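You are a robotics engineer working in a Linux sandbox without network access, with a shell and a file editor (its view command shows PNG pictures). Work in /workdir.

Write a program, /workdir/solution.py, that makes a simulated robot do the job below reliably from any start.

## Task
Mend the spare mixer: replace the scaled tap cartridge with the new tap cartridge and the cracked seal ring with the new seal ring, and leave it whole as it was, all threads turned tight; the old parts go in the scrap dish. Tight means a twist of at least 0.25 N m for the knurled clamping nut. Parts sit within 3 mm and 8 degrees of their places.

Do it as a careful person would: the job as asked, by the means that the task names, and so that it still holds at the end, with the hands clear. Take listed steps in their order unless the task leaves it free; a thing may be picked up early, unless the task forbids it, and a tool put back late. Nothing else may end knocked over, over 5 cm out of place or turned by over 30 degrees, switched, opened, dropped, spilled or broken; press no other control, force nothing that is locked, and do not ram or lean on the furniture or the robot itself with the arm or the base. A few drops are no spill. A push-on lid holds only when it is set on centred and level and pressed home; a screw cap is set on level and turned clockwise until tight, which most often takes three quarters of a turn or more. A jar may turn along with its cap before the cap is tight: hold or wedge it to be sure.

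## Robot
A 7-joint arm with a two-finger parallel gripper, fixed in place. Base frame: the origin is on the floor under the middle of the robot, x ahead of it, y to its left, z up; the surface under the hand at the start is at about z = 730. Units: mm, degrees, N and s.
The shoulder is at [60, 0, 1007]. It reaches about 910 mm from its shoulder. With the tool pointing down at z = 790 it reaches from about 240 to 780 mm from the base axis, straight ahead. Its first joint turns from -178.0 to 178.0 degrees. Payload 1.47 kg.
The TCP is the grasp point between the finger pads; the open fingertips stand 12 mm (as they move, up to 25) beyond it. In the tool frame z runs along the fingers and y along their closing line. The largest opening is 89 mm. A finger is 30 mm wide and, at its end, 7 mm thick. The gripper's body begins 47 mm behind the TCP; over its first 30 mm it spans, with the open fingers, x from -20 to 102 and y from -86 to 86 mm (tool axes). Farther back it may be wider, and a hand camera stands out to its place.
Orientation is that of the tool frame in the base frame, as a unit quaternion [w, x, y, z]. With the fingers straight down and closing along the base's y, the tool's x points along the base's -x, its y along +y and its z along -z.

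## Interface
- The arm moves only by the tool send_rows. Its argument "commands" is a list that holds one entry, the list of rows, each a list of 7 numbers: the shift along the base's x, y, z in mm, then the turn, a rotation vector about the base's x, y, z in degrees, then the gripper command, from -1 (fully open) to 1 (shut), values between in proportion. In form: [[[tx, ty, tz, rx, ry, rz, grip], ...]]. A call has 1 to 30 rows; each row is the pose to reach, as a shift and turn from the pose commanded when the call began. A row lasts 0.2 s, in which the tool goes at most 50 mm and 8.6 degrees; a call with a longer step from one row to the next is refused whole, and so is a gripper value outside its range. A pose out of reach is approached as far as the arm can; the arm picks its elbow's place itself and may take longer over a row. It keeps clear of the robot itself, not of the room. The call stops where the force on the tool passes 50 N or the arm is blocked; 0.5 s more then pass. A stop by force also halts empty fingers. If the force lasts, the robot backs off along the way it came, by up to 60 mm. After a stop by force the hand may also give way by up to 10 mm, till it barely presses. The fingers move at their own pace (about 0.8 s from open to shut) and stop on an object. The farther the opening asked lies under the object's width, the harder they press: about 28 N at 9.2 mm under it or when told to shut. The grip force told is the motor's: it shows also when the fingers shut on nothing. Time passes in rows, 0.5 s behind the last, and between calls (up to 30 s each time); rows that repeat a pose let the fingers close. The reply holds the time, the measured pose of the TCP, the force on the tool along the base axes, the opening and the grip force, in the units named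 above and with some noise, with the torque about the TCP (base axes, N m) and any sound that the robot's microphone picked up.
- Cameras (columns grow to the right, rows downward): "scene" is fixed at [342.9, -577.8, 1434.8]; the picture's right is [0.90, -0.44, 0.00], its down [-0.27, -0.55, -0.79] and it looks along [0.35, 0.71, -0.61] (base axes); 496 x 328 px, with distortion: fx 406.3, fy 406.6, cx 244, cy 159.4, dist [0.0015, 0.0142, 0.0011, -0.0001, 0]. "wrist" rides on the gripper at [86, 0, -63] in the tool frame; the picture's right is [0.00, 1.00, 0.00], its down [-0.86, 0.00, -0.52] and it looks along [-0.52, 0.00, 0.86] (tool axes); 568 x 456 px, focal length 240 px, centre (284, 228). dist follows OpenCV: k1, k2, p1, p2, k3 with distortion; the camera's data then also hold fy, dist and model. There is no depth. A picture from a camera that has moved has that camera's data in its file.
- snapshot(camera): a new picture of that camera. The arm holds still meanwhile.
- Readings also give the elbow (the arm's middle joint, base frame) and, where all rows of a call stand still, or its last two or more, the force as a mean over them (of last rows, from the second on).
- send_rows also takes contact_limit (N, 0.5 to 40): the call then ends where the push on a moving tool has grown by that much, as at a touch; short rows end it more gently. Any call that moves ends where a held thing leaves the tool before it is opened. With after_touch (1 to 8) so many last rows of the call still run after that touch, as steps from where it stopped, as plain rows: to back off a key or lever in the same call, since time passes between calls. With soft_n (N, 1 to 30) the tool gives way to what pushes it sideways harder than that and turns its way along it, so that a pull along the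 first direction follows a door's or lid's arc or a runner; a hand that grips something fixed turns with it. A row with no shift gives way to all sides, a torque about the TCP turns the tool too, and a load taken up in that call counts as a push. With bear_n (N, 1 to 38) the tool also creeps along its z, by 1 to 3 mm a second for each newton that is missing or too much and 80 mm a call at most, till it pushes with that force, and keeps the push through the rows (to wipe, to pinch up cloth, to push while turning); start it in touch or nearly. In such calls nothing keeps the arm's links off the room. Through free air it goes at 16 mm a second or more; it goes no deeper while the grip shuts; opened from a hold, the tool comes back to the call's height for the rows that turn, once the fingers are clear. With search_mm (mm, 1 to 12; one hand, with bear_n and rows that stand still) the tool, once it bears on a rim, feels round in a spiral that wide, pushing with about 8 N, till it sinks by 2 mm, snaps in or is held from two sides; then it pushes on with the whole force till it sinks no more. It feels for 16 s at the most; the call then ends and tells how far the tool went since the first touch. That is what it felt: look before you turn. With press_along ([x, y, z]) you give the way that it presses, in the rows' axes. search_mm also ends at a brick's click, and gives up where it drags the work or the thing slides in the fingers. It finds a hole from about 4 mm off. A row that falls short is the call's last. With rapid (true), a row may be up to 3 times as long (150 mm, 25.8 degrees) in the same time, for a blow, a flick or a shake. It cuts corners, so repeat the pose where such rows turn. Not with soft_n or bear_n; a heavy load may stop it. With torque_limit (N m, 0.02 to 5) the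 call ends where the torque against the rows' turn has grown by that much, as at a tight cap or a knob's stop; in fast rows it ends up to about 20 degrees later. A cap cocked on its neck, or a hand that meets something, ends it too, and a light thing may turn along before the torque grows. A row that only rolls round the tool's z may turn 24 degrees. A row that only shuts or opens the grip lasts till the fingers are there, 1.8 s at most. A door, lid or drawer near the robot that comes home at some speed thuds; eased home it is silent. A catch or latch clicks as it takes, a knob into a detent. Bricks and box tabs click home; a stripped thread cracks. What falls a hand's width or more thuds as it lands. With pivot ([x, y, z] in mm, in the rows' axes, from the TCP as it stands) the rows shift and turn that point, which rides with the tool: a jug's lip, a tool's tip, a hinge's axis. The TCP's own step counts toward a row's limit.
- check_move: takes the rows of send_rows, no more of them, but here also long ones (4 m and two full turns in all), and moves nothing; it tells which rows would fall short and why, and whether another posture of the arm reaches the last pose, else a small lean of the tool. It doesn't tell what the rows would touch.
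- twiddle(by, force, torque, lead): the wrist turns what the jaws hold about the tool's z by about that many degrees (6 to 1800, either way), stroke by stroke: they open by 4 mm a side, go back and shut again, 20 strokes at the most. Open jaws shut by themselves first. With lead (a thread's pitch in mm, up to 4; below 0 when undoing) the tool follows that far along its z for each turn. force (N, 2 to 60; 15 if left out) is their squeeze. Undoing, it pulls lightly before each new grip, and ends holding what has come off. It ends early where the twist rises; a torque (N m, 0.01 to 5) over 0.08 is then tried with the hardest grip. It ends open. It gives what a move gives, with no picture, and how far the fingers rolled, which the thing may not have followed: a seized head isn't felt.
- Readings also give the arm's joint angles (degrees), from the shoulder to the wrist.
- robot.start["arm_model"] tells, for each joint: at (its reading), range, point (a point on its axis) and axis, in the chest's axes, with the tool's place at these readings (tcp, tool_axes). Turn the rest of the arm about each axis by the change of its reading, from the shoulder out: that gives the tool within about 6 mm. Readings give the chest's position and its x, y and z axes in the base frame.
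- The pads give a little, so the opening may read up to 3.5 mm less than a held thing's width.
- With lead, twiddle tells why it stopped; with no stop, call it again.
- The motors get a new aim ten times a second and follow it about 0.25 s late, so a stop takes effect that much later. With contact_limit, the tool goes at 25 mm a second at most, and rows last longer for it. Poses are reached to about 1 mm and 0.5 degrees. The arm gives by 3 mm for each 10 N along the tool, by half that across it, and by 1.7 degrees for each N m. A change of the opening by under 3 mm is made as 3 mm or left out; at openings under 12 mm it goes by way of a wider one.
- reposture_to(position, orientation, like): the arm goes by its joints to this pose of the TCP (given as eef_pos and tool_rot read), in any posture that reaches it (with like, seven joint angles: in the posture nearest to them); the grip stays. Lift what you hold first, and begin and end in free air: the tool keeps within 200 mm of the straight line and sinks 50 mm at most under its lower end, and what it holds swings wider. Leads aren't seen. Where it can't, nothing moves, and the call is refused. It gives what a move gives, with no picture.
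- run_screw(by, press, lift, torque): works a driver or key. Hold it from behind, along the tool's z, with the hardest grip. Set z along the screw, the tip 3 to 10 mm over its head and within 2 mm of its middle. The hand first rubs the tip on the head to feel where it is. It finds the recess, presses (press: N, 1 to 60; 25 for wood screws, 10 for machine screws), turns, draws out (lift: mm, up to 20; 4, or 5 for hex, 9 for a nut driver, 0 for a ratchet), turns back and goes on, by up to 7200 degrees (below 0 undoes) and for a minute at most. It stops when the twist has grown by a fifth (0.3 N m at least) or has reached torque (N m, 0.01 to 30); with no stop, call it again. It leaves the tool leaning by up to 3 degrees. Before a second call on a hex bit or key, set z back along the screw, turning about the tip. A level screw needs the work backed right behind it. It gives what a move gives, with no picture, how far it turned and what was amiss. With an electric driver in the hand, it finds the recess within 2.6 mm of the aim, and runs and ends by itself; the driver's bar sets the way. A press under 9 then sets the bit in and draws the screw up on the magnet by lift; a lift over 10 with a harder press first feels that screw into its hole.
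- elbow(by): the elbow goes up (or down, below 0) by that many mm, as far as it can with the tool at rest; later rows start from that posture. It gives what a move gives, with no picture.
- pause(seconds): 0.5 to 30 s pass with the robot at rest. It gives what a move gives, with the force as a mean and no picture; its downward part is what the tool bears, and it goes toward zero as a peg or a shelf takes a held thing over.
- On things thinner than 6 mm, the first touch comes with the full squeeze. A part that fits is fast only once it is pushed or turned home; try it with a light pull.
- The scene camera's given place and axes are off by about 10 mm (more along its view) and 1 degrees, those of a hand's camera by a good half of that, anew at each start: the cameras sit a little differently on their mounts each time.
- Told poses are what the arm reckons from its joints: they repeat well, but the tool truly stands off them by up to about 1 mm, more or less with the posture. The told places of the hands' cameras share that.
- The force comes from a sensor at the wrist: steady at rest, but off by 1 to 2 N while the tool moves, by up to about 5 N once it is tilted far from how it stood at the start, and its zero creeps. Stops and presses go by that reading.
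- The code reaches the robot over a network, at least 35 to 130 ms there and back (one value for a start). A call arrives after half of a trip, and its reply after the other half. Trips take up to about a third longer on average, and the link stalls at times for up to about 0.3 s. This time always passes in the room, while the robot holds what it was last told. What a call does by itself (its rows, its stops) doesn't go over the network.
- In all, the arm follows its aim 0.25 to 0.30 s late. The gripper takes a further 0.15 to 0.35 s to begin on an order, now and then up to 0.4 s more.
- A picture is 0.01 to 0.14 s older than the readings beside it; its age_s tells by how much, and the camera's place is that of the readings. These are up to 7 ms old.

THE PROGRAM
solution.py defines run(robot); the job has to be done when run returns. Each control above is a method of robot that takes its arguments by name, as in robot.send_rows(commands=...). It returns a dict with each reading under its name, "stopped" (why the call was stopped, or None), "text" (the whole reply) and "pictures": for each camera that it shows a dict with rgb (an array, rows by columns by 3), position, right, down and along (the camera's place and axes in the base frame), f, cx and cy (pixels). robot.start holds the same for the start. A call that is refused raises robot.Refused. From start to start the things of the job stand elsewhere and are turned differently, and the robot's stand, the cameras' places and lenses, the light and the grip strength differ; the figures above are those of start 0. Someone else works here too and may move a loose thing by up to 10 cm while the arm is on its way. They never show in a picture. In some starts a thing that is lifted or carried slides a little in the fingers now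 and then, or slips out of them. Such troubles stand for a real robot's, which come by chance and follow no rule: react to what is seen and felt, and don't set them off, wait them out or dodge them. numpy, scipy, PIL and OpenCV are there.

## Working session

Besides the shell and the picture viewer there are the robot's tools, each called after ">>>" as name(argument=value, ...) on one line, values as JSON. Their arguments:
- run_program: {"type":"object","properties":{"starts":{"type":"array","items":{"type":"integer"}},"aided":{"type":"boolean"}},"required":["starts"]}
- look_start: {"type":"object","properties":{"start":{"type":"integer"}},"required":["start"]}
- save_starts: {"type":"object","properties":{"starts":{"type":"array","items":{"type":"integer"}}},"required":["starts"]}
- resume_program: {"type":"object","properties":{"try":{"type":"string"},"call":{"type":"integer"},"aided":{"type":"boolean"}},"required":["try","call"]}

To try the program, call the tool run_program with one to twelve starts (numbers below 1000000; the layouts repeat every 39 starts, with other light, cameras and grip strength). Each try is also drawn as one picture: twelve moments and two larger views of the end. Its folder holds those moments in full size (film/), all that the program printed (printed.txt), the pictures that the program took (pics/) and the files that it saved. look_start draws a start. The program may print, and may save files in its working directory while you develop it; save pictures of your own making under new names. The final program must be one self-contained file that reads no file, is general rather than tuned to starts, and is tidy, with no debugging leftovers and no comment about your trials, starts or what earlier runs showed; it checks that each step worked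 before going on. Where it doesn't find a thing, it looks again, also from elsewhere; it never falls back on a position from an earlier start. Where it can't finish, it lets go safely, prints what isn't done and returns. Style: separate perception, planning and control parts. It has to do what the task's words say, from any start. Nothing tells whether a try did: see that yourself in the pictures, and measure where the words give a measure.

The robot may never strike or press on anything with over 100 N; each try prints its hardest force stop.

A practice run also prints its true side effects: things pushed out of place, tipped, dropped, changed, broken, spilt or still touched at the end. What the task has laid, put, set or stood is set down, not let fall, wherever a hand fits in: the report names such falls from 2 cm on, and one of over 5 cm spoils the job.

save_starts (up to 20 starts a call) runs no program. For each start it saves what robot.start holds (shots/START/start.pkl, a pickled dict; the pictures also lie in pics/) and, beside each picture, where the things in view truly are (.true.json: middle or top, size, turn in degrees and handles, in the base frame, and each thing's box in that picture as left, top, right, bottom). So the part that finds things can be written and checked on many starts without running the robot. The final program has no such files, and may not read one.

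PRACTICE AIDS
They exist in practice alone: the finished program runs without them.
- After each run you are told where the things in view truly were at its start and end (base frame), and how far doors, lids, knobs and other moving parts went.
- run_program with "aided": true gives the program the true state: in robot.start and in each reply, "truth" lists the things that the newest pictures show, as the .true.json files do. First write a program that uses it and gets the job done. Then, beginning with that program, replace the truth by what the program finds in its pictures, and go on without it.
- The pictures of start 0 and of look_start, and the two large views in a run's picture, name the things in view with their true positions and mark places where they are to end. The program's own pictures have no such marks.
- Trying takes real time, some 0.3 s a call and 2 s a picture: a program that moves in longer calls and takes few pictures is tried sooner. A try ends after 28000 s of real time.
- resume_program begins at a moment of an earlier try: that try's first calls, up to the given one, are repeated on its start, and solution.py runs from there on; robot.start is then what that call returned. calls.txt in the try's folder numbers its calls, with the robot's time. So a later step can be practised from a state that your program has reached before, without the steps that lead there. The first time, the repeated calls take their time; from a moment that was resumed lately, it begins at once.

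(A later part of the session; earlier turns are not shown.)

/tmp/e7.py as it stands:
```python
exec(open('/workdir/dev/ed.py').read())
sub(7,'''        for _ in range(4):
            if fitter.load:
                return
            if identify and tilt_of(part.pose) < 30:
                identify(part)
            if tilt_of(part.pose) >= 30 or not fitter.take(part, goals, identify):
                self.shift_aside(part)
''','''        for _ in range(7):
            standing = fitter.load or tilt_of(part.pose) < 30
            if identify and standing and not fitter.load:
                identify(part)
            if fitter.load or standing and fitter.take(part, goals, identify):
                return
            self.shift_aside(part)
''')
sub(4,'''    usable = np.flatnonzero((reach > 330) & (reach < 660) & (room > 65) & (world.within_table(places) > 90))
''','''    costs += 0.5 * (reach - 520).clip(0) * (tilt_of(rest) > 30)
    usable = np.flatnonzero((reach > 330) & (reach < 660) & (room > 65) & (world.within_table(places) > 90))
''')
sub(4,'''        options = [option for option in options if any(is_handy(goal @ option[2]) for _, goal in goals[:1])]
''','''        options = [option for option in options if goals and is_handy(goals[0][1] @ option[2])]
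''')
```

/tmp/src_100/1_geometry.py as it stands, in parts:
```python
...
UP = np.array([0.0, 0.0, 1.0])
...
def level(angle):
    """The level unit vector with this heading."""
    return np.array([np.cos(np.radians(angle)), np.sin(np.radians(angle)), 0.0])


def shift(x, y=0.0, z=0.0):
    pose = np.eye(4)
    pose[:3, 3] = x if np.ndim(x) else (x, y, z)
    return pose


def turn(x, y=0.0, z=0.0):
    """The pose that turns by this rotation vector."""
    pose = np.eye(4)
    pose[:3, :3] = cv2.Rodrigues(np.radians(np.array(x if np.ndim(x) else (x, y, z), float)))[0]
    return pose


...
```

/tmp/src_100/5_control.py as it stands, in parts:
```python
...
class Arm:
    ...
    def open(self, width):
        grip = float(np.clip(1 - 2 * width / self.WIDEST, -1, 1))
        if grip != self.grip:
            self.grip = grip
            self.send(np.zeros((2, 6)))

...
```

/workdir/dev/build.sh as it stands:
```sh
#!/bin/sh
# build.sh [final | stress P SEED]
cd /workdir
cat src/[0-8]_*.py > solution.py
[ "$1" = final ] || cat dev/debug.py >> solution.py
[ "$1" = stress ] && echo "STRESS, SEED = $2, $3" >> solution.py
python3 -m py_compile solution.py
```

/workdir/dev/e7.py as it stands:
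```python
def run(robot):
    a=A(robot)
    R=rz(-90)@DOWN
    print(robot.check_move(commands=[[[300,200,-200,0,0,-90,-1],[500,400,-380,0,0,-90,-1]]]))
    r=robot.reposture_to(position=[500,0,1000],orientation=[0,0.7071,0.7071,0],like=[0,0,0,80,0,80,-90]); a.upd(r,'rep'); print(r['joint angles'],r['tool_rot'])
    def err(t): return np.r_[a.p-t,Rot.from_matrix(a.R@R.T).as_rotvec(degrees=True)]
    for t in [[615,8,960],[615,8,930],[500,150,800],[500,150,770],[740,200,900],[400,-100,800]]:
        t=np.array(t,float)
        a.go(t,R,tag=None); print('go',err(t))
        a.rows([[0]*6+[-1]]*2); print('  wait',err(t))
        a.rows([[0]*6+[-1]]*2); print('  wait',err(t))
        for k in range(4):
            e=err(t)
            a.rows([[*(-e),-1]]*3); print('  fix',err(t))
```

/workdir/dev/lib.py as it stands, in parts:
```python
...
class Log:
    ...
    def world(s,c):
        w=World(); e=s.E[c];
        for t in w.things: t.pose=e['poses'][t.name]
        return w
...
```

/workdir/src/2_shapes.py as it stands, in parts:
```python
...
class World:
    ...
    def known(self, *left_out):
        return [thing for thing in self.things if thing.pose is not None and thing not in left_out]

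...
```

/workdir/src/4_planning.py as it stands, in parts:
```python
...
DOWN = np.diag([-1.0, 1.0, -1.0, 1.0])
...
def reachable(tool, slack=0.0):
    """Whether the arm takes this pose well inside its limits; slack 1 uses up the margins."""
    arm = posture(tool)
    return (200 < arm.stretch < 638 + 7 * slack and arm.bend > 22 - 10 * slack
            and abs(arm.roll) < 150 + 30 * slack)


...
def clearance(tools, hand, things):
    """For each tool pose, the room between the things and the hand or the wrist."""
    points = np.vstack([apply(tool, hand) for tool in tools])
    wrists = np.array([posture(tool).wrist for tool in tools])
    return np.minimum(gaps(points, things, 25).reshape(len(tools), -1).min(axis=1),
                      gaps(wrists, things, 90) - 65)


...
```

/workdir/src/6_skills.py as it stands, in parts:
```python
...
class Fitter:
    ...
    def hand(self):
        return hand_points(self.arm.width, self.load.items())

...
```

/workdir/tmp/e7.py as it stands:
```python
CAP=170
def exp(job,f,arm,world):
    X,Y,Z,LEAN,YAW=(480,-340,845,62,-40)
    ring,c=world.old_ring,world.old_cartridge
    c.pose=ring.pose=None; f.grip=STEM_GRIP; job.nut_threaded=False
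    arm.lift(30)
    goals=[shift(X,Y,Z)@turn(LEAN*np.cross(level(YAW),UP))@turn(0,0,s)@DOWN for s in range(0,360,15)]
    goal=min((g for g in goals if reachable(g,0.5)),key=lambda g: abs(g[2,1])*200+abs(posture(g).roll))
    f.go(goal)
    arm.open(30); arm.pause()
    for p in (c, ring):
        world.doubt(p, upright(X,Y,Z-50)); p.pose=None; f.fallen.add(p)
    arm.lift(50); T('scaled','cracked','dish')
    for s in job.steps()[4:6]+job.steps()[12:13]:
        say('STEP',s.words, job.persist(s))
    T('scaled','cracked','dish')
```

```bash
cd /workdir; grep -v "\* elbow" runs/106_start21/trace.txt | cut -c1-190 | head -40
```

```text
   2  CRASH Traceback (most recent call last):
  File "solution.py", line 2811, in run
    try: _run(Spy(robot))
         ~~~~^^^^^^^^^^^^
  File "solution.py", line 2846, in _run
    exp(job,f,job.arm,job.world)
    ~~~^^^^^^^^^^^^^^^^^^^^^^^^^
  File "solution.py", line 2825, in exp
    goal=min((g for g in goals if reachable(g,0.5)),key=lambda g: abs(g[2,1])*200+abs(posture(g).roll))
ValueError: min() iterable argument is empty

   2  cpu 0 s, mem 89 MB
```

```bash
cd /workdir; python3 - <<'EOF'
s=open('/workdir/tmp/e7.tpl').read()
s=s.replace("np.cross(level(YAW),UP))@turn(0,0,s)@DOWN for s in range(0,360,15)]","np.cross(level(YAW+d),UP))@turn(0,0,s)@DOWN for s in range(0,360,15) for d in range(-90,91,15)]")
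s=s.replace("if reachable(g,0.5))","if reachable(g,0.3) and clearance([g],f.hand(),world.known())[0]>20)")
open('/workdir/tmp/e7.tpl','w').write(s)
EOF
python3 - <<'EOF'
exec(open('/workdir/dev/lib.py').read())
for X,Y in ((480,-340),(420,-250),(600,-380),(400,330)):
  print(X,Y,[d for d in range(-180,180,15) if any(reachable(shift(X,Y,845)@turn(62*np.cross(level(d),UP))@turn(0,0,s)@DOWN,0.3) for s in range(0,360,30))])
EOF
sed 's/@ARGS@/(420,-290,845,62,120)/' tmp/e7.tpl > tmp/e7.py; python3 dev/exp.py 102_start21 100 tmp/e7.py
```

```text
480 -340 [-165, -150, -135, -120, -105, -90, -75, 0, 15, 30, 45, 60, 75]
420 -250 [-180, -165, -150, -135, -120, -105, -90, -75, 0, 15, 30, 45, 60, 75, 90, 105, 120, 135, 150, 165]
600 -380 [-120, -105, -90, -75, -60, 0, 15, 30, 45]
400 330 [-180, -165, -105, -90, -75, -60, -45, -30, -15, 0, 15, 75, 90, 105, 120, 135, 150, 165]
```

>>> resume_program(try="102_start21", call=100, aided=true)

```text
start 21: the program ran to its end; ended at 560 s after 124 calls; force stops 0; side effects: none; picture: runs/107_start21/film.png
truly, at the start (base frame, mm): new tap cartridge middle [678.0, 256.0, 764.0], turned -91.0 degrees; new seal ring middle [588.0, 128.0, 734.0], turned -146.0 degrees; dome cover middle [665.0, 108.0, 854.0], turned -90.0 degrees; tap handle middle [665.0, 69.0, 889.0], turned -90.0 degrees; scrap dish top [566.0, -169.0, 734.0], turned -119.0 degrees
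truly, at the end (base frame, mm): new seal ring middle [588.0, 128.0, 734.0], turned -146.0 degrees; knurled clamping nut middle [441.0, 132.0, 742.0], turned 127.0 degrees; dome cover middle [515.0, 232.0, 750.0], turned -91.0 degrees; tap handle middle [481.0, 13.0, 743.0], turned -150.0 degrees; scaled tap cartridge middle [611.0, -142.0, 768.0], turned -146.0 degrees; cracked seal ring middle [557.0, -179.0, 738.0], turned -127.0 degrees; scrap dish top [566.0, -169.0, 734.0], turned -119.0 degrees; scrap dish middle [566.0, -169.0, 744.0], turned -119.0 degrees; tap leaflet middle [874.0, 12.0, 863.0], turned -97.0 degrees
```

```bash
cd /workdir; grep -v "\* elbow" runs/107_start21/trace.txt | cut -c1-190 | head -40
```

```text
   7    tcp [ 419.6 -290.2  894.9] w 30.0 F [-0.9 -0.1  0.5] [('scaled', [396.0, -235.0, 764.0], -155.0, 0), ('cracked', [397.0, -238.0, 760.0], -154.0, 33), ('scrap', [566.0, -169.0, 744.0]
   7  take_out_old_parts
   9    locate scaled cartridge [9] 0.27/0.31/0.28 [ 403.7 -229.2  747.1] yaw 175 tilt 90 | err [  7.7   5.8 -16.9] truth yaw -155 tilt 0 BADEST 4.4s
  16     confirmed False 0.30/0.27/0.15/0.17 none
  18    locate scaled cartridge [18] 0.41/0.26/0.23 [ 396.7 -236.8  764. ] yaw 9 tilt 0 | err [ 0.7 -1.8 -0. ] truth yaw -155 tilt 0 3.0s
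  24     confirmed False 0.30/0.22/0.21/0.30 none
  29    locate scaled cartridge [26, 29] -1.00/0.33/0.14 [719.8  85.5 747.1] yaw -96 tilt 90 | err [323.8 320.5 -16.9] truth yaw -155 tilt 0 BADEST 8.2s
  36     propped scaled cartridge 0.18 [720.4  84.  751. ] yaw -86 tilt 91 | err [324.4 319.  -13. ] truth yaw -155 tilt 0 bad 4.5s
  36     confirmed False 0.11/0.18/0.14/0.21 none
  40    locate scaled cartridge [38, 40] -1.00/0.25/0.18 [ 406.6 -206.7  747.1] yaw -68 tilt 90 | err [ 10.6  28.3 -16.9] truth yaw -155 tilt 0 BADEST 8.8s
  46     confirmed True 0.34/0.22/0.12/0.13 [ 397.  -236.3  764. ] yaw 24 tilt 0 | err [ 1.  -1.3 -0. ] truth yaw -155 tilt 0
  46   found_on_cartridge cracked ring scaled cartridge
  50    locate scaled cartridge [48, 50] 0.35/0.35 [ 397.9 -234.4  764. ] yaw 29 tilt 0 | err [ 1.9  0.6 -0. ] truth yaw -155 tilt 0 1.6s
  50    ring on cracked ring [48, 50] 0.42 dir -60 exp None z 26 [ 397.8 -236.5  759.5] yaw -60 tilt 33 | err [ 0.8  1.5 -0.5] truth yaw -154 tilt 33
  50   take_off scaled cartridge
  50  STEP take the scaled cartridge and the cracked ring out None
  50  scrap_old_parts
  50   lead_down cracked ring scaled cartridge
  50    grasp cracked ring
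  54     held w 47.7 [ 401.4 -243.8  772.3] lean 33 j7 -0/13
  57    hop_down
  58       * send_rows {'contact_limit': 2.5} [ 397.2 -234.3  753.7] F [-0.7 -0.2  0.2] w 47.4 j 7 -39 6 stopped in row 25: touch
  60  scrap_old_parts
  60   found_on_cartridge cracked ring scaled cartridge
  64    locate scaled cartridge [62, 64] 0.34/0.34 [ 397.4 -234.2  764. ] yaw 31 tilt 0 | err [ 1.4  0.8 -0. ] truth yaw -155 tilt 0 1.8s
  64    ring on cracked ring [62, 64] 0.42 dir 0 exp -173 z -2 [ 395.8 -233.6  732. ] yaw 170 tilt 0 | err [-0.2  1.4 -2. ] truth yaw -151 tilt 0
  64   shift_aside scaled cartridge
  64    take scaled cartridge
  64     transfer w 34.7 lean 0 roll -6 0.3s
  67      locate scaled cartridge [67] 0.47 [ 398.5 -235.4  764. ] yaw 18 tilt 0 | err [ 2.5 -0.4 -0. ] truth yaw -155 tilt 0 0.3s
  67     transfer w 34.7 lean 0 roll 7 0.3s
  69      locate scaled cartridge [69] 0.44 [ 397.3 -235.7  764. ] yaw -30 tilt 0 | err [ 1.3 -0.7 -0. ] truth yaw -155 tilt 0 0.3s
  69     transfer w 34.7 lean 0 roll -5 0.3s
  71      locate scaled cartridge [71] 0.45 [ 398.7 -233.7  764. ] yaw 117 tilt 0 | err [ 2.7  1.3 -0. ] truth yaw -155 tilt 0 BADEST 0.3s
  71     grasp scaled cartridge
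  73      held w 34.4 [ 397.4 -234.9  783.3] lean 0 j7 -18/-5
  74    put
  77     hold kept 0.20 [590.  333.9 844.2] yaw 120 tilt 0 | err [2.  1.9 1.2] truth yaw -95 tilt 0 BADEST
  80       * send_rows {'contact_limit': 3} [589.  333.3 784.2] F [-0.4  0.1  0.4] w 34.4 j 41 -12 -5 stopped in row 11: touch
  83      locate scaled cartridge [83] 0.43 [588.8 332.8 764. ] yaw 79 tilt 0 | err [ 0.8  0.8 -0. ] truth yaw -95 tilt 0 0.2s
```

```bash
cd /workdir; ls; wc -l src/*; diff -r src /tmp/src_100 | wc -l; cat dev/build.sh
```

```text
__pycache__
dev
pics
runs
shots
solution.py
src
start0
tmp
    20 src/0_head.py
   244 src/1_geometry.py
   369 src/2_shapes.py
   556 src/3_perception.py
   486 src/4_planning.py
   129 src/5_control.py
   513 src/6_skills.py
   380 src/7_job.py
  2697 total
117
#!/bin/sh
# build.sh [final | stress P SEED]
cd /workdir
cat src/[0-8]_*.py > solution.py
[ "$1" = final ] || cat dev/debug.py >> solution.py
[ "$1" = stress ] && echo "STRESS, SEED = $2, $3" >> solution.py
python3 -m py_compile solution.py
```

```bash
cd /workdir; diff -r /tmp/src_100 src
```

```text
diff -r /tmp/src_100/2_shapes.py src/2_shapes.py
139a140
> END_GRIPS = [BODY_GRIP._replace(pinch=pinch, fitting=(), moving=(75, -75, 90, -90, 105, -105)) for pinch in (8, 39)]
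170a172,179
> def lies_in_ring(cartridge, ring):
>     """Whether a cartridge has fallen over with its ring still round it."""
>     if ring.pose is None or cartridge.pose is None or tilt_of(cartridge.pose) < 50:
>         return False
>     middle = apply(inverse(cartridge.pose), ring.middle)
>     return np.hypot(*middle[:2]) < 12 and 0 < middle[2] < 55 and abs(ring.pose[:3, 2] @ cartridge.pose[:3, 2]) > 0.6
> 
> 
191c200
<         self.pose = self.last_place = None
---
>         self.pose, self.last_place, self.last_yaw = None, None, 0.0
235c244,245
<         keyed = dict(grips=[BODY_GRIP, STEM_GRIP], seat=92, period=90, tumbles=[on_rib])
---
>         in_ring = turn(-84, 0, 0)
>         keyed = dict(seat=92, period=90)
247,250c257,261
<                                    circles((17.3, 12), (17.3, 30), (15, SHOULDER), (12, 45), (6, 50)), **keyed)
<         self.new_cartridge = Thing("new cartridge", cartridge_shape(), "blue",
<                                    circles((17.3, 30), (15, SHOULDER)), **keyed)
<         self.old_ring = Thing("cracked ring", ring_shape(), "plain", (), [WALL_GRIP], 102, tumbles=[on_side])
---
>                                    circles((17.3, 12), (17.3, 30), (15, SHOULDER), (12, 45), (6, 50)),
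>                                    [BODY_GRIP, STEM_GRIP, *END_GRIPS], tumbles=[on_rib, in_ring], **keyed)
>         self.new_cartridge = Thing("new cartridge", cartridge_shape(), "blue", circles((17.3, 30), (15, SHOULDER)),
>                                    [BODY_GRIP, STEM_GRIP], tumbles=[on_rib], **keyed)
>         self.old_ring = Thing("cracked ring", ring_shape(), "worn", rubber, [WALL_GRIP], 102, tumbles=[on_side])
276c287
<         thing.pose, thing.last_place = pose, apply(pose, thing.centre)
---
>         thing.pose, thing.last_place, thing.last_yaw = pose, apply(pose, thing.centre), heading(pose[:3, 0])
diff -r /tmp/src_100/3_perception.py src/3_perception.py
93c93
<         Chrome counts twice where it is grey, since half of it mirrors the table.
---
>         Chrome and worn rubber count twice where they are grey, since only about half of them is.
113,114c113,115
<         if colour == "plain":
<             return np.maximum(self.paint("grey"), self.paint("dark")) * (1 - self.paint("blue"))
---
>         if colour == "worn":
>             dull = (1 - self.paint("blue")) * (1 - self.paint("red"))
>             return 2 * (np.maximum(self.paint("grey"), self.paint("dark")) * dull) ** 2
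368c369
<     It most likely stands upright, and is near the given point.
---
>     It most likely stands upright and is near the given point; where its turn does not show, it has kept it.
381c382
<         poses = [upright(*place, yaw) @ rest for place in places for yaw in thing.yaws(rest)]
---
>         poses = [upright(*place, thing.last_yaw + yaw) @ rest for place in places for yaw in thing.yaws(rest)]
530a532,540
> 
> 
> def ring_round(cartridge, ring, views, others):
>     """The best sighting of a ring round a cartridge that lies at this pose."""
>     guesses = [cartridge @ shift(0, 0, height) @ turn(lean) @ shift(0, 0, -4)
>                for height in range(4, 50, 5) for lean in leans((14, 28))]
>     aside = np.arange(-3, 3.1, 1.5)
>     guesses = likeliest(ring, guesses, lattice(aside, aside, (0, 1.5, 3, 4.5)), views, others)
>     return best_of(fitted(ring, guesses, ANYHOW, views, others))
diff -r /tmp/src_100/4_planning.py src/4_planning.py
264c264
<             if room > 1.5:
---
>             if room > 1.5 and room_for([tool], closing, things, world) > 1.5:
diff -r /tmp/src_100/6_skills.py src/6_skills.py
189a190,197
>     def found_round_fallen(self, ring, cartridge):
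>         """Look for a ring round a cartridge that has fallen over, and tell whether it is there."""
>         views, ring.pose = self.look_round(cartridge.middle, 160, (-100, 0, 100)), None
>         pose, score = ring_round(cartridge.pose, ring, views, self.world.around())
>         if score >= SURE:
>             self.world.place(ring, pose)
>         return score >= SURE
> 
219,221c227,231
<         if (cartridge and cartridge.pose is not None and tilt_of(cartridge.pose) < 20
<                 and fell_on(cartridge, 0) and self.found_on_cartridge(part, cartridge)):
<             return
---
>         if cartridge and cartridge.pose is not None:
>             if tilt_of(cartridge.pose) < 20 and fell_on(cartridge, 0) and self.found_on_cartridge(part, cartridge):
>                 return
>             if tilt_of(cartridge.pose) > 50 and self.found_round_fallen(part, cartridge):
>                 return
234c244
<             raise Lost("the fingers are empty")
---
>             raise Lost("the fingers have lost their hold")
diff -r /tmp/src_100/7_job.py src/7_job.py
98a99,115
>     def lay_pair(self, ring, cartridge):
>         """Lay a cartridge that has fallen over in its ring into the dish just so; tell whether it is there."""
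>         world, fitter = self.world, self.fitter
>         there, rider = world.in_dish(cartridge), inverse(cartridge.pose) @ ring.pose
>         if there and cartridge not in fitter.fallen:
>             return True
>         fitter.fallen -= {ring, cartridge}
>         rest = cartridge.laid(shift(-cartridge.pose[:3, 3]) @ cartridge.pose)
>         goals = functools.partial(dish_spots, cartridge, world, rest)
>         if fitter.take(cartridge, goals()):
>             fitter.load[ring], ring.pose = fitter.load[cartridge] @ rider, None
>             fitter.put(goals)
>         elif not there:
>             self.shift_aside(cartridge)
>             world.doubt(ring, cartridge.pose @ rider)
>         return False
> 
130a148,149
>         elif lies_in_ring(cartridge, ring):
>             return self.lay_pair(ring, cartridge)
```

```bash
cd /workdir; dev/build.sh final; awk 'length>120' solution.py | wc -l; wc -l solution.py; python3 -m pyflakes solution.py 2>&1 | head; cp -r src /tmp/src_108; cp solution.py /tmp/solution_108.py; cat src/7_job.py
```

```text
0
2697 solution.py
python3.13: No module named pyflakes


# =====================================================================================
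# The job
# =====================================================================================

STROKE = 135.0
THREAD_TURN = 600.0
SNUG, TIGHT = 0.3, 0.45

Step = namedtuple("Step", "words advance needed", defaults=(True,))


class Job:
    """The steps of the repair.

    Each call of a step does what comes next, going by how things stand, and tells whether the step
    is done.  So a step can be taken up again from wherever it was broken off.
    """

    def __init__(self, robot):
        self.fitter = Fitter(robot)
        self.arm, self.world = self.fitter.arm, self.fitter.world
        self.nut_threaded = True

    def steps(self):
        """The steps in their order; the later ones can't do without those that are needed."""
        world = self.world
        return [Step("find the things", self.find_things),
                Step("take the handle off", lambda: self.take_off(world.handle)),
                Step("take the dome cover off", lambda: self.take_off(world.dome)),
                Step("undo the clamping nut", lambda: self.take_off(world.nut)),
                Step("take the scaled cartridge and the cracked ring out", self.take_out_old_parts),
                Step("put the old parts in the scrap dish", self.scrap_old_parts, False),
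                Step("fit the new cartridge", lambda: self.insert(world.new_cartridge)),
                Step("fit the new ring", self.fit_ring),
                Step("square the new cartridge up", self.square_up, False),
                Step("screw the clamping nut tight", self.fit_nut),
                Step("press the dome cover on", lambda: self.press_on(world.dome)),
                Step("press the handle on", self.fit_handle),
                Step("see that the old parts are in the scrap dish", self.check_dish, False),
                Step("see that the mixer is whole", self.check_mixer, False)]

    def find_things(self):
        views = self.fitter.survey()
        for thing in (self.world.dish, self.world.new_cartridge, self.world.new_ring):
            self.fitter.find(thing, views)
        return True

    # ----- stripping -----

    def lift_off(self, part):
        self.fitter.grasp_in_place(part, STEM_GRIP if part.grips[0] is BODY_GRIP else part.grips[0])
        if part is self.world.nut and self.nut_threaded:
            self.unscrew()
        self.arm.lift(12, 2.0)
        self.fitter.lift_clear()

    def take_off(self, part):
        self.fitter.retrieve(part)
        if self.world.on_mixer(part):
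            self.lift_off(part)
        if self.fitter.load:
            self.fitter.park()
        return True

    def unscrew(self):
        """Turn the nut stroke by stroke until it follows a light pull."""
        for _ in range(10):
            self.fitter.regrip(STROKE)
            self.arm.spin(2 * STROKE, THREAD_PITCH * 2 * STROKE / 360, 15.0)
            held_at = self.arm.aim
            if self.arm.feel(shift(0, 0, 5) @ held_at, 4, 0.7):
                self.nut_threaded = False
                return
            self.arm.move(line(self.arm.aim, held_at))
        raise Lost("the clamping nut does not come off")

    def hook(self, ring, cartridge):
        """Lift a ring from its seat and hook it over the cartridge's shoulder."""
        ring.pose = self.world.seat(ring)
        self.fitter.grasp_in_place(ring, ROUND_GRIP._replace(spins=(90, 270)))
        self.arm.lift(cartridge.pose[2, 3] + SHOULDER + 2 - self.world.seat(ring)[2, 3], 3.0)
        self.arm.move(line(self.arm.aim, shift(7.7 * self.world.mixer.pose[:3, 1]) @ self.arm.aim, step=2.0))
        self.arm.feel(shift(0, 0, -5) @ self.arm.aim, 2, 0.5)
        self.fitter.release()

    def move_pair(self, ring, cartridge):
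        """Bring a cartridge, with the ring that rides on it, to where the hand can lead the ring down."""
        world, fitter = self.world, self.fitter
        if not fitter.load:
            fitter.grasp_in_place(cartridge, STEM_GRIP if world.on_mixer(cartridge) else high_up(STEM_GRIP, 55))
            fitter.load[ring], ring.pose = inverse(self.arm.tool) @ ring.pose, None
            fitter.lift_clear()
        rider = inverse(fitter.load[cartridge]) @ fitter.load[ring]
        if not fitter.put(lambda: unhooking_spots(cartridge, rider, world)):
            fitter.park()

    def lay_pair(self, ring, cartridge):
        """Lay a cartridge that has fallen over in its ring into the dish just so; tell whether it is there."""
        world, fitter = self.world, self.fitter
        there, rider = world.in_dish(cartridge), inverse(cartridge.pose) @ ring.pose
        if there and cartridge not in fitter.fallen:
            return True
        fitter.fallen -= {ring, cartridge}
        rest = cartridge.laid(shift(-cartridge.pose[:3, 3]) @ cartridge.pose)
        goals = functools.partial(dish_spots, cartridge, world, rest)
        if fitter.take(cartridge, goals()):
            fitter.load[ring], ring.pose = fitter.load[cartridge] @ rider, None
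            fitter.put(goals)
        elif not there:
            self.shift_aside(cartridge)
            world.doubt(ring, cartridge.pose @ rider)
        return False

    def take_out_old_parts(self):
        """Only what is inside keeps a ring round in the fingers, so it leaves the mixer on its cartridge."""
        world, fitter = self.world, self.fitter
        ring, cartridge = world.old_ring, world.old_cartridge
        fitter.retrieve(cartridge)
        fitter.retrieve(ring)
        if len(fitter.load) == 2:
            self.move_pair(ring, cartridge)
        elif not world.on_mixer(ring):
            return self.take_off(cartridge)
        elif not world.on_mixer(cartridge):
            self.insert(cartridge)
        elif world.is_seated(ring):
            self.hook(ring, cartridge)
        elif (ring_height(ring, cartridge) or 0) < SHOULDER - 3:
            fitter.lead_down(ring, cartridge)
        else:
            self.move_pair(ring, cartridge)
        return False

    def scrap_old_parts(self):
        """An empty ring goes in first, since the hand needs the most room for it.

        A part that fell into the dish may lie anyhow there, so it is set down anew if the hand can get at it.
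        """
        world, fitter = self.world, self.fitter
        ring, cartridge = world.old_ring, world.old_cartridge
        fitter.retrieve(cartridge)
        fitter.retrieve(ring)
        height = ring_height(ring, cartridge)
        if len(fitter.load) == 2:
            self.move_pair(ring, cartridge)
        elif lies_in_ring(cartridge, ring):
            return self.lay_pair(ring, cartridge)
        elif height is not None and height > 15:
            if fitter.way_down(ring, cartridge):
                fitter.lead_down(ring, cartridge)
            else:
                self.move_pair(ring, cartridge)
        elif not world.in_dish(ring):
            if height is not None or not self.scrap(ring):
                self.shift_aside(cartridge if height is not None or world.in_dish(cartridge) else ring)
        elif not world.in_dish(cartridge):
            if not self.scrap(cartridge):
                self.shift_aside(cartridge)
        elif fitter.fallen & {ring, cartridge}:
            part = cartridge if cartridge in fitter.fallen else ring
            fitter.fallen.remove(part)
            self.scrap(part)
        else:
            return True
        return False

    def scrap(self, part):
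        """Bring a loose part to the dish, where it may lie as it does now; tell whether there is a way.

        If the hand has no room to stand the cartridge beside the ring, it goes inside the ring.
        """
        world, fitter = self.world, self.fitter
        choices = [functools.partial(dish_spots, part, world, rest) for rest in part.rests]
        if part is world.old_cartridge:
            choices.insert(1, functools.partial(spots_in_ring, world.old_ring))
        return any((fitter.load or fitter.take(part, goals())) and fitter.put(goals) for goals in choices)

    # ----- putting together -----

    def shift_aside(self, part):
        """Bring a loose part to the open table, as near to upright as one move can; or else make way for that."""
        world, fitter = self.world, self.fitter

        def taken(thing):
            return any(fitter.take(thing, free_spots(thing, world, rest)) for rest in thing.rests)
        if fitter.load or taken(part) or any(map(taken, hindrances(part, world))):
            fitter.park()
        elif not any(map(fitter.shove, (part, *hindrances(part, world)))):
            world.doubt(part, part.pose)
            raise Trouble(f"the hand can't get at the {part.name}")

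    def fetch(self, part, goals, identify=None):
        """Take a part so that it can go on the mixer, by way of the open table if need be."""
        fitter = self.fitter
        fitter.retrieve(part)
        if self.world.on_mixer(part):
            self.lift_off(part)
        if fitter.load:
            return
        for _ in range(7):
            if tilt_of(part.pose) < 30:
                if identify:
                    identify(part)
                if fitter.take(part, goals, identify):
                    return
            self.shift_aside(part)
        raise Trouble(f"the {part.name} can't be taken as it should")

    def insert(self, cartridge):
        world, fitter = self.world, self.fitter
        fitter.retrieve(cartridge)
        if world.is_seated(cartridge):
            world.note_seated(cartridge)
            return True
        goals = [(0.0, world.seat(cartridge))]
        self.fetch(cartridge, goals, fitter.find_rib if cartridge is world.new_cartridge else None)
        tool = fitter.set_on(goals, 14, 8, 4)
        if self.arm.tool[2, 3] > tool[2, 3] + 2.5:
            fitter.key_in(tool)
        home = self.arm.tool[2, 3] <= tool[2, 3] + 2.5
        fitter.release()
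        if home:
            world.note_seated(cartridge)
        return home

    def fit_ring(self):
        world, fitter = self.world, self.fitter
        ring, cartridge = world.new_ring, world.new_cartridge
        fitter.retrieve(ring)
        if world.is_seated(ring):
            return True
        if ring_height(ring, cartridge) is None:
            goals = hooking_spots(cartridge, world)
            self.fetch(ring, goals)
            fitter.set_on(goals, 4.5, 3, 2)
            fitter.release(13)
        else:
            fitter.lead_down(ring, cartridge)
        return False

    def square_up(self):
        """The cartridge's rib has play in its slot; a pinch on the square stem turns it to the middle."""
        cartridge = self.world.new_cartridge
        try:
            self.fitter.grasp_in_place(cartridge, STEM_GRIP)
            self.fitter.release()
        finally:
            self.world.note_seated(cartridge)
        return True

    def fit_nut(self):
        world, fitter, nut = self.world, self.fitter, self.world.nut
        start = world.seat(nut) @ shift(0, 0, 4)
        self.fetch(nut, turned_round(start))
        fitter.set_on(turned_round(start), 2.5, 6, 3)
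        fitter.release()
        world.place(nut, start)
        fitter.grasp_in_place(nut, NUT_GRIP)
        self.nut_threaded = True
        turned = self.tighten()
        fitter.release()
        world.note_seated(nut)
        if turned < THREAD_TURN:
            raise Trouble("the clamping nut does not get tight as it should")
        return True

    def tighten(self):
        """Turn the nut stroke by stroke; give how far it went till it was tight, or 0 if it never was."""
        arm, turned = self.arm, 0.0
        for _ in range(10):
            self.fitter.regrip(-STROKE)
            free = arm.spin(-2 * STROKE, -THREAD_PITCH * 2 * STROKE / 360, 9.0, torque_limit=SNUG)
            turned += arm.roll + STROKE
            if not free:
                self.fitter.regrip(arm.roll - 40 if arm.roll > 60 else arm.roll)
                if not arm.spin(-20, 0, 1.5, torque_limit=TIGHT) and "torque" in arm.stopped:
                    return turned
        return 0.0

    def press_on(self, part):
        world, fitter, arm = self.world, self.fitter, self.arm
        goals = [(0.0, world.seat(part))]
        self.fetch(part, goals)
        fitter.set_on(goals, 3.5, 5, 3)
        for force in (28, 38):
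            arm.sounds.clear()
            arm.feel(shift(0, 0, -force * 0.95) @ arm.aim, force, force / 30)
            arm.lift(0.8 * max(0.0, arm.force[2] - 8), 3.0)
            if arm.sounds[-1:] == ["snap"]:
                fitter.release()
                if arm.sounds[-1] != "snap":
                    raise Trouble(f"the {part.name} does not stay on")
                world.note_seated(part)
                return True
        fitter.lift_clear()
        fitter.park()
        raise Trouble(f"the {part.name} does not snap on")

    def fit_handle(self):
        """The handle has play on its stem; where it comes to sit askew, it is put on anew."""
        for _ in range(3):
            self.press_on(self.world.handle)
            if self.handle_offset() < 2:
                break
        return True

    # ----- checking -----

    def handle_offset(self):
        """Look at the handle on the mixer; give how far its middle is from its place."""
        world, handle = self.world, self.world.handle
        views, seat = self.fitter.look_round_mixer((-60, 60)), world.seat(handle)
        pose, score = handle_near(handle, seat, ON_AXIS, views, world.around(handle))
        if score < SURE:
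            world.doubt(handle, seat)
            raise Trouble("the handle is not seen in its place")
        world.place(handle, pose)
        return float(np.linalg.norm(handle.middle - apply(seat, handle.centre)))

    def check_dish(self):
        world, fitter = self.world, self.fitter
        if not fitter.load:
            views = fitter.look_round(world.dish.middle, 200, (-60, 60))
            fitter.find(world.dish, views)
            for part in (world.old_cartridge, world.old_ring):
                if part not in world.astray and not fitter.sighted(part, views):
                    world.doubt(part, part.pose)
        return self.scrap_old_parts()

    def check_mixer(self):
        """The handle can only be at its place when all that is under it is down."""
        if self.handle_offset() > 3:
            raise Trouble("the handle does not sit as it should")
        return True

    # ----- troubles -----

    def persist(self, step):
        """Carry a step through, picking up after whatever goes wrong; give the last trouble if it can't be done."""
        troubles = []
        for _ in range(22):
            try:
                if step.advance():
                    return None
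            except Exception as trouble:
                print(f"Setback while trying to {step.words}: {trouble}.")
                troubles.append(trouble)
                if isinstance(trouble, Lost):
                    self.fitter.let_go()
                if len(troubles) > 9:
                    break
        return troubles[-1] if troubles else Trouble("it does not come right")

    def stand_back(self):
        """Put down what is held and get the hand clear of everything."""
        fitter = self.fitter
        with contextlib.suppress(Trouble):
            if fitter.load:
                fitter.lift_clear()
                fitter.park()
        if fitter.load:
            fitter.let_go()
        with contextlib.suppress(Trouble):
            fitter.go(low_lookout(self.arm.aim, fitter.hand(), self.world.known()))


def run(robot):
    job = Job(robot)
    steps, undone = job.steps(), []
    for index, step in enumerate(steps):
        trouble = job.persist(step)
        if trouble:
            job.stand_back()
            undone.append(f"{step.words} ({trouble})")
            if step.needed:
                undone += [later.words for later in steps[index + 1:]]
                break
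    print("Not done: " + "; ".join(undone) if undone else "The mixer is mended.")
```

>>> run_program(starts=[228,229,230,231,232,233,234,235,236,237,238,239])

```text
start 228: the program ran to its end; ended at 729 s after 295 calls; force stops 0; side effects: none; picture: runs/108_start228/film.png
truly, at the start (base frame, mm): new tap cartridge middle [719.0, 298.0, 764.0], turned 69.0 degrees; new seal ring middle [676.0, 204.0, 734.0], turned -155.0 degrees; dome cover middle [665.0, 58.0, 854.0], turned -90.0 degrees; tap handle middle [665.0, 19.0, 889.0], turned -90.0 degrees; scrap dish top [595.0, -177.0, 734.0], turned -98.0 degrees; scrap dish middle [595.0, -177.0, 744.0], turned -98.0 degrees
truly, at the end (base frame, mm): dome cover middle [665.0, 58.0, 854.0], turned -89.0 degrees; tap handle middle [665.0, 19.0, 889.0], turned -90.0 degrees; scaled tap cartridge middle [593.0, -190.0, 768.0], turned -158.0 degrees; cracked seal ring middle [593.0, -190.0, 738.0], turned -158.0 degrees; scrap dish top [595.0, -177.0, 734.0], turned -98.0 degrees; tap leaflet middle [839.0, -83.0, 863.0], turned -92.0 degrees; scrap dish middle [595.0, -177.0, 744.0], turned -98.0 degrees
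The mixer is mended.

start 229: the program ran to its end; ended at 713 s after 284 calls; force stops 0; side effects: none; picture: runs/108_start229/film.png
truly, at the start (base frame, mm): new tap cartridge middle [743.0, 68.0, 764.0], turned 166.0 degrees; new seal ring middle [628.0, 282.0, 734.0], turned 148.0 degrees; dome cover middle [665.0, 108.0, 854.0], turned -90.0 degrees; tap handle middle [665.0, 69.0, 889.0], turned -90.0 degrees; scrap dish top [627.0, -106.0, 734.0], turned -114.0 degrees
truly, at the end (base frame, mm): dome cover middle [665.0, 108.0, 854.0], turned -90.0 degrees; tap handle middle [665.0, 69.0, 889.0], turned -90.0 degrees; scaled tap cartridge middle [622.0, -116.0, 768.0], turned 157.0 degrees; cracked seal ring middle [621.0, -117.0, 738.0], turned 158.0 degrees; scrap dish top [627.0, -106.0, 734.0], turned -114.0 degrees; scrap dish middle [627.0, -106.0, 744.0], turned -114.0 degrees; tap leaflet middle [909.0, 165.0, 863.0], turned -88.0 degrees
The mixer is mended.

start 230: the program ran to its end; ended at 727 s after 272 calls; force stops 0; side effects: none; picture: runs/108_start230/film.png
truly, at the start (base frame, mm): new tap cartridge middle [613.0, 142.0, 764.0], turned -52.0 degrees; new seal ring middle [724.0, 33.0, 734.0], turned -30.0 degrees; dome cover middle [665.0, -42.0, 854.0], turned -90.0 degrees; tap handle middle [665.0, -81.0, 889.0], turned -90.0 degrees; scrap dish top [551.0, -245.0, 734.0], turned -85.0 degrees; scrap dish middle [551.0, -245.0, 744.0], turned -85.0 degrees
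truly, at the end (base frame, mm): dome cover middle [665.0, -42.0, 854.0], turned -88.0 degrees; tap handle middle [665.0, -81.0, 889.0], turned -90.0 degrees; scaled tap cartridge middle [554.0, -259.0, 768.0], turned 94.0 degrees; cracked seal ring middle [553.0, -259.0, 738.0], turned 97.0 degrees; scrap dish top [551.0, -245.0, 734.0], turned -85.0 degrees; tap leaflet middle [907.0, -130.0, 863.0], turned -88.0 degrees; scrap dish middle [551.0, -245.0, 744.0], turned -85.0 degrees
The mixer is mended.

start 231: the program ran to its end; ended at 683 s after 274 calls; force stops 0; side effects: none; picture: runs/108_start231/film.png
truly, at the start (base frame, mm): new tap cartridge middle [442.0, 133.0, 764.0], turned 80.0 degrees; new seal ring middle [463.0, -16.0, 734.0], turned -46.0 degrees; dome cover middle [615.0, 8.0, 854.0], turned -90.0 degrees; tap handle middle [615.0, -31.0, 889.0], turned -90.0 degrees; scrap dish top [705.0, -292.0, 734.0], turned -93.0 degrees
truly, at the end (base frame, mm): dome cover middle [615.0, 8.0, 854.0], turned -90.0 degrees; tap handle middle [614.0, -31.0, 889.0], turned -91.0 degrees; scaled tap cartridge middle [707.0, -288.0, 768.0], turned 119.0 degrees; cracked seal ring middle [707.0, -289.0, 738.0], turned 118.0 degrees; scrap dish top [705.0, -292.0, 734.0], turned -93.0 degrees; tap leaflet middle [784.0, 28.0, 863.0], turned -97.0 degrees; scrap dish middle [705.0, -292.0, 744.0], turned -93.0 degrees
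The mixer is mended.

start 232: the program ran to its end; ended at 748 s after 300 calls; force stops 0; side effects: none; picture: runs/108_start232/film.png
truly, at the start (base frame, mm): new tap cartridge middle [426.0, 39.0, 764.0], turned 84.0 degrees; new seal ring middle [755.0, 250.0, 734.0], turned 49.0 degrees; dome cover middle [665.0, 58.0, 854.0], turned -90.0 degrees; tap handle middle [665.0, 19.0, 889.0], turned -90.0 degrees; scrap dish top [547.0, -201.0, 734.0], turned -129.0 degrees; scrap dish middle [547.0, -201.0, 744.0], turned -129.0 degrees
truly, at the end (base frame, mm): dome cover middle [665.0, 58.0, 854.0], turned -89.0 degrees; tap handle middle [665.0, 19.0, 889.0], turned -90.0 degrees; scaled tap cartridge middle [537.0, -212.0, 768.0], turned -128.0 degrees; cracked seal ring middle [537.0, -212.0, 738.0], turned -129.0 degrees; scrap dish top [547.0, -201.0, 734.0], turned -129.0 degrees; tap leaflet middle [886.0, -58.0, 863.0], turned -95.0 degrees; scrap dish middle [547.0, -201.0, 744.0], turned -129.0 degrees
Setback while trying to fit the new ring: the part slipped out of the fingers.
The mixer is mended.

start 233: the program ran to its end; ended at 686 s after 267 calls; force stops 0; side effects: none; picture: runs/108_start233/film.png
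truly, at the start (base frame, mm): new tap cartridge middle [619.0, 362.0, 764.0], turned 44.0 degrees; new seal ring middle [779.0, 199.0, 734.0], turned 107.0 degrees; dome cover middle [665.0, 107.0, 854.0], turned -90.0 degrees; tap handle middle [665.0, 68.0, 889.0], turned -90.0 degrees; scrap dish top [561.0, -76.0, 734.0], turned -96.0 degrees; scrap dish middle [561.0, -76.0, 744.0], turned -96.0 degrees
truly, at the end (base frame, mm): dome cover middle [665.0, 107.0, 854.0], turned -90.0 degrees; tap handle middle [665.0, 68.0, 889.0], turned -90.0 degrees; scaled tap cartridge middle [561.0, -90.0, 768.0], turned 174.0 degrees; cracked seal ring middle [560.0, -91.0, 738.0], turned 178.0 degrees; scrap dish top [561.0, -76.0, 734.0], turned -96.0 degrees; tap leaflet middle [924.0, 77.0, 863.0], turned -90.0 degrees; scrap dish middle [561.0, -76.0, 744.0], turned -96.0 degrees
The mixer is mended.

start 234: the program ran to its end; ended at 7624 s after 2465 calls; force stops 0; side effects: old cartridge was dropped, not set down; picture: runs/108_start234/film.png
truly, at the start (base frame, mm): new tap cartridge middle [674.0, 258.0, 764.0], turned 98.0 degrees; new seal ring middle [471.0, 36.0, 734.0], turned 53.0 degrees; dome cover middle [665.0, 58.0, 854.0], turned -90.0 degrees; tap handle middle [665.0, 19.0, 889.0], turned -90.0 degrees; scrap dish top [706.0, -168.0, 734.0], turned -92.0 degrees
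truly, at the end (base frame, mm): dome cover middle [665.0, 58.0, 854.0], turned -91.0 degrees; tap handle middle [665.0, 19.0, 889.0], turned -90.0 degrees; scaled tap cartridge middle [763.0, -34.0, 747.0], turned 77.0 degrees; cracked seal ring middle [754.0, -35.0, 751.0], turned 80.0 degrees; scrap dish top [706.0, -170.0, 734.0], turned -92.0 degrees; tap leaflet middle [921.0, 2.0, 863.0], turned -87.0 degrees; scrap dish middle [706.0, -170.0, 744.0], turned -92.0 degrees
Setback while trying to take the scaled cartridge and the cracked ring out: the part slipped out of the fingers.
Setback while trying to fit the new ring: the part slipped out of the fingers.
Setback while trying to see that the old parts are in the scrap dish: the hand can't get at the cracked ring.
Setback while trying to see that the old parts are in the scrap dish: the hand can't get at the cracked ring.
Setback while trying to see that the old parts are in the scrap dish: the hand can't get at the cracked ring.
Setback while trying to see that the old parts are in the scrap dish: the hand can't get at the cracked ring.
Setback while trying to see that the old parts are in the scrap dish: the hand can't get at the cracked ring.
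Not done: put the old parts in the scrap dish (it does not come right); see that the old parts are in the scrap dish (the hand can't get at the cracked ring)

start 235: the program ran to its end; ended at 2710 s after 745 calls; force stops 0; side effects: none; picture: runs/108_start235/film.png
truly, at the start (base frame, mm): new tap cartridge middle [714.0, 239.0, 764.0], turned -175.0 degrees; new seal ring middle [506.0, 96.0, 734.0], turned 70.0 degrees; dome cover middle [615.0, 8.0, 854.0], turned -90.0 degrees; tap handle middle [615.0, -31.0, 889.0], turned -90.0 degrees; scrap dish top [632.0, -182.0, 734.0], turned -67.0 degrees
truly, at the end (base frame, mm): dome cover middle [615.0, 8.0, 854.0], turned -89.0 degrees; tap handle middle [590.0, -109.0, 762.0], turned -53.0 degrees; scaled tap cartridge middle [605.0, -255.0, 768.0], turned -103.0 degrees; cracked seal ring middle [621.0, -217.0, 738.0], turned 170.0 degrees; scrap dish top [617.0, -206.0, 734.0], turned -73.0 degrees; scrap dish middle [617.0, -206.0, 744.0], turned -73.0 degrees; tap leaflet middle [862.0, -129.0, 863.0], turned -88.0 degrees
Setback while trying to take the handle off: the part slipped out of the fingers.
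Setback while trying to press the handle on: the part slipped out of the fingers.
Setback while trying to press the handle on: the fingers did not get hold of the handle.
Setback while trying to press the handle on: the handle does not stay in its place.
Setback while trying to press the handle on: the handle does not stay in its place.
Setback while trying to press the handle on: the handle does not stay in its place.
Setback while trying to press the handle on: the fingers did not get hold of the handle.
Setback while trying to press the handle on: the fingers did not get hold of the handle.
Setback while trying to press the handle on: the fingers did not get hold of the handle.
Setback while trying to press the handle on: the fingers did not get hold of the handle.
Setback while trying to press the handle on: the fingers did not get hold of the handle.
Not done: press the handle on (the fingers did not get hold of the handle); see that the old parts are in the scrap dish; see that the mixer is whole

start 236: the program ran to its end; ended at 741 s after 290 calls; force stops 0; side effects: none; picture: runs/108_start236/film.png
truly, at the start (base frame, mm): new tap cartridge middle [726.0, 219.0, 764.0], turned -176.0 degrees; new seal ring middle [470.0, 222.0, 734.0], turned -30.0 degrees; dome cover middle [615.0, 58.0, 854.0], turned -90.0 degrees; tap handle middle [615.0, 19.0, 889.0], turned -90.0 degrees; scrap dish top [630.0, -181.0, 734.0], turned -123.0 degrees; scrap dish middle [630.0, -181.0, 744.0], turned -123.0 degrees
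truly, at the end (base frame, mm): dome cover middle [615.0, 58.0, 854.0], turned -92.0 degrees; tap handle middle [615.0, 19.0, 889.0], turned -90.0 degrees; scaled tap cartridge middle [623.0, -190.0, 768.0], turned 178.0 degrees; cracked seal ring middle [623.0, -191.0, 738.0], turned 179.0 degrees; scrap dish top [630.0, -181.0, 734.0], turned -123.0 degrees; tap leaflet middle [874.0, 28.0, 863.0], turned -90.0 degrees; scrap dish middle [630.0, -181.0, 744.0], turned -123.0 degrees
Setback while trying to undo the clamping nut: the part slipped out of the fingers.
The mixer is mended.

start 237: the program ran to its end; ended at 750 s after 290 calls; force stops 0; side effects: none; picture: runs/108_start237/film.png
truly, at the start (base frame, mm): new tap cartridge middle [673.0, -97.0, 764.0], turned 35.0 degrees; new seal ring middle [739.0, 206.0, 734.0], turned 57.0 degrees; dome cover middle [615.0, 8.0, 854.0], turned -90.0 degrees; tap handle middle [615.0, -31.0, 889.0], turned -90.0 degrees; scrap dish top [521.0, -218.0, 734.0], turned -65.0 degrees; scrap dish middle [521.0, -218.0, 744.0], turned -65.0 degrees
truly, at the end (base frame, mm): dome cover middle [615.0, 8.0, 854.0], turned -89.0 degrees; tap handle middle [615.0, -31.0, 889.0], turned -90.0 degrees; scaled tap cartridge middle [529.0, -230.0, 768.0], turned 179.0 degrees; cracked seal ring middle [528.0, -231.0, 738.0], turned 178.0 degrees; scrap dish top [521.0, -218.0, 734.0], turned -65.0 degrees; tap leaflet middle [860.0, -64.0, 863.0], turned -86.0 degrees; scrap dish middle [521.0, -218.0, 744.0], turned -65.0 degrees
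Setback while trying to take the handle off: the fingers have lost their hold.
The mixer is mended.

start 238: the program ran to its end; ended at 823 s after 334 calls; force stops 0; side effects: none; picture: runs/108_start238/film.png
truly, at the start (base frame, mm): new tap cartridge middle [520.0, 18.0, 764.0], turned 2.0 degrees; new seal ring middle [674.0, 190.0, 734.0], turned 96.0 degrees; dome cover middle [715.0, 58.0, 854.0], turned -90.0 degrees; tap handle middle [715.0, 19.0, 889.0], turned -90.0 degrees; scrap dish top [673.0, -128.0, 734.0], turned -66.0 degrees
truly, at the end (base frame, mm): dome cover middle [715.0, 58.0, 854.0], turned -89.0 degrees; tap handle middle [714.0, 19.0, 889.0], turned -91.0 degrees; scaled tap cartridge middle [632.0, -98.0, 768.0], turned -35.0 degrees; cracked seal ring middle [686.0, -141.0, 738.0], turned -99.0 degrees; scrap dish top [676.0, -130.0, 734.0], turned -66.0 degrees; scrap dish middle [676.0, -130.0, 744.0], turned -66.0 degrees; tap leaflet middle [936.0, 102.0, 863.0], turned -95.0 degrees
The mixer is mended.

start 239: the program ran to its end; ended at 715 s after 286 calls; force stops 0; side effects: none; picture: runs/108_start239/film.png
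truly, at the start (base frame, mm): new tap cartridge middle [742.0, 158.0, 764.0], turned -40.0 degrees; new seal ring middle [479.0, 154.0, 734.0], turned -160.0 degrees; dome cover middle [715.0, 58.0, 854.0], turned -90.0 degrees; tap handle middle [715.0, 19.0, 889.0], turned -90.0 degrees; scrap dish top [702.0, -299.0, 734.0], turned -83.0 degrees
truly, at the end (base frame, mm): dome cover middle [715.0, 58.0, 854.0], turned -88.0 degrees; tap handle middle [715.0, 19.0, 889.0], turned -90.0 degrees; scaled tap cartridge middle [704.0, -300.0, 768.0], turned 127.0 degrees; cracked seal ring middle [704.0, -300.0, 738.0], turned 130.0 degrees; scrap dish top [702.0, -299.0, 734.0], turned -83.0 degrees; tap leaflet middle [974.0, 9.0, 863.0], turned -89.0 degrees; scrap dish middle [702.0, -299.0, 744.0], turned -83.0 degrees
The mixer is mended.
```

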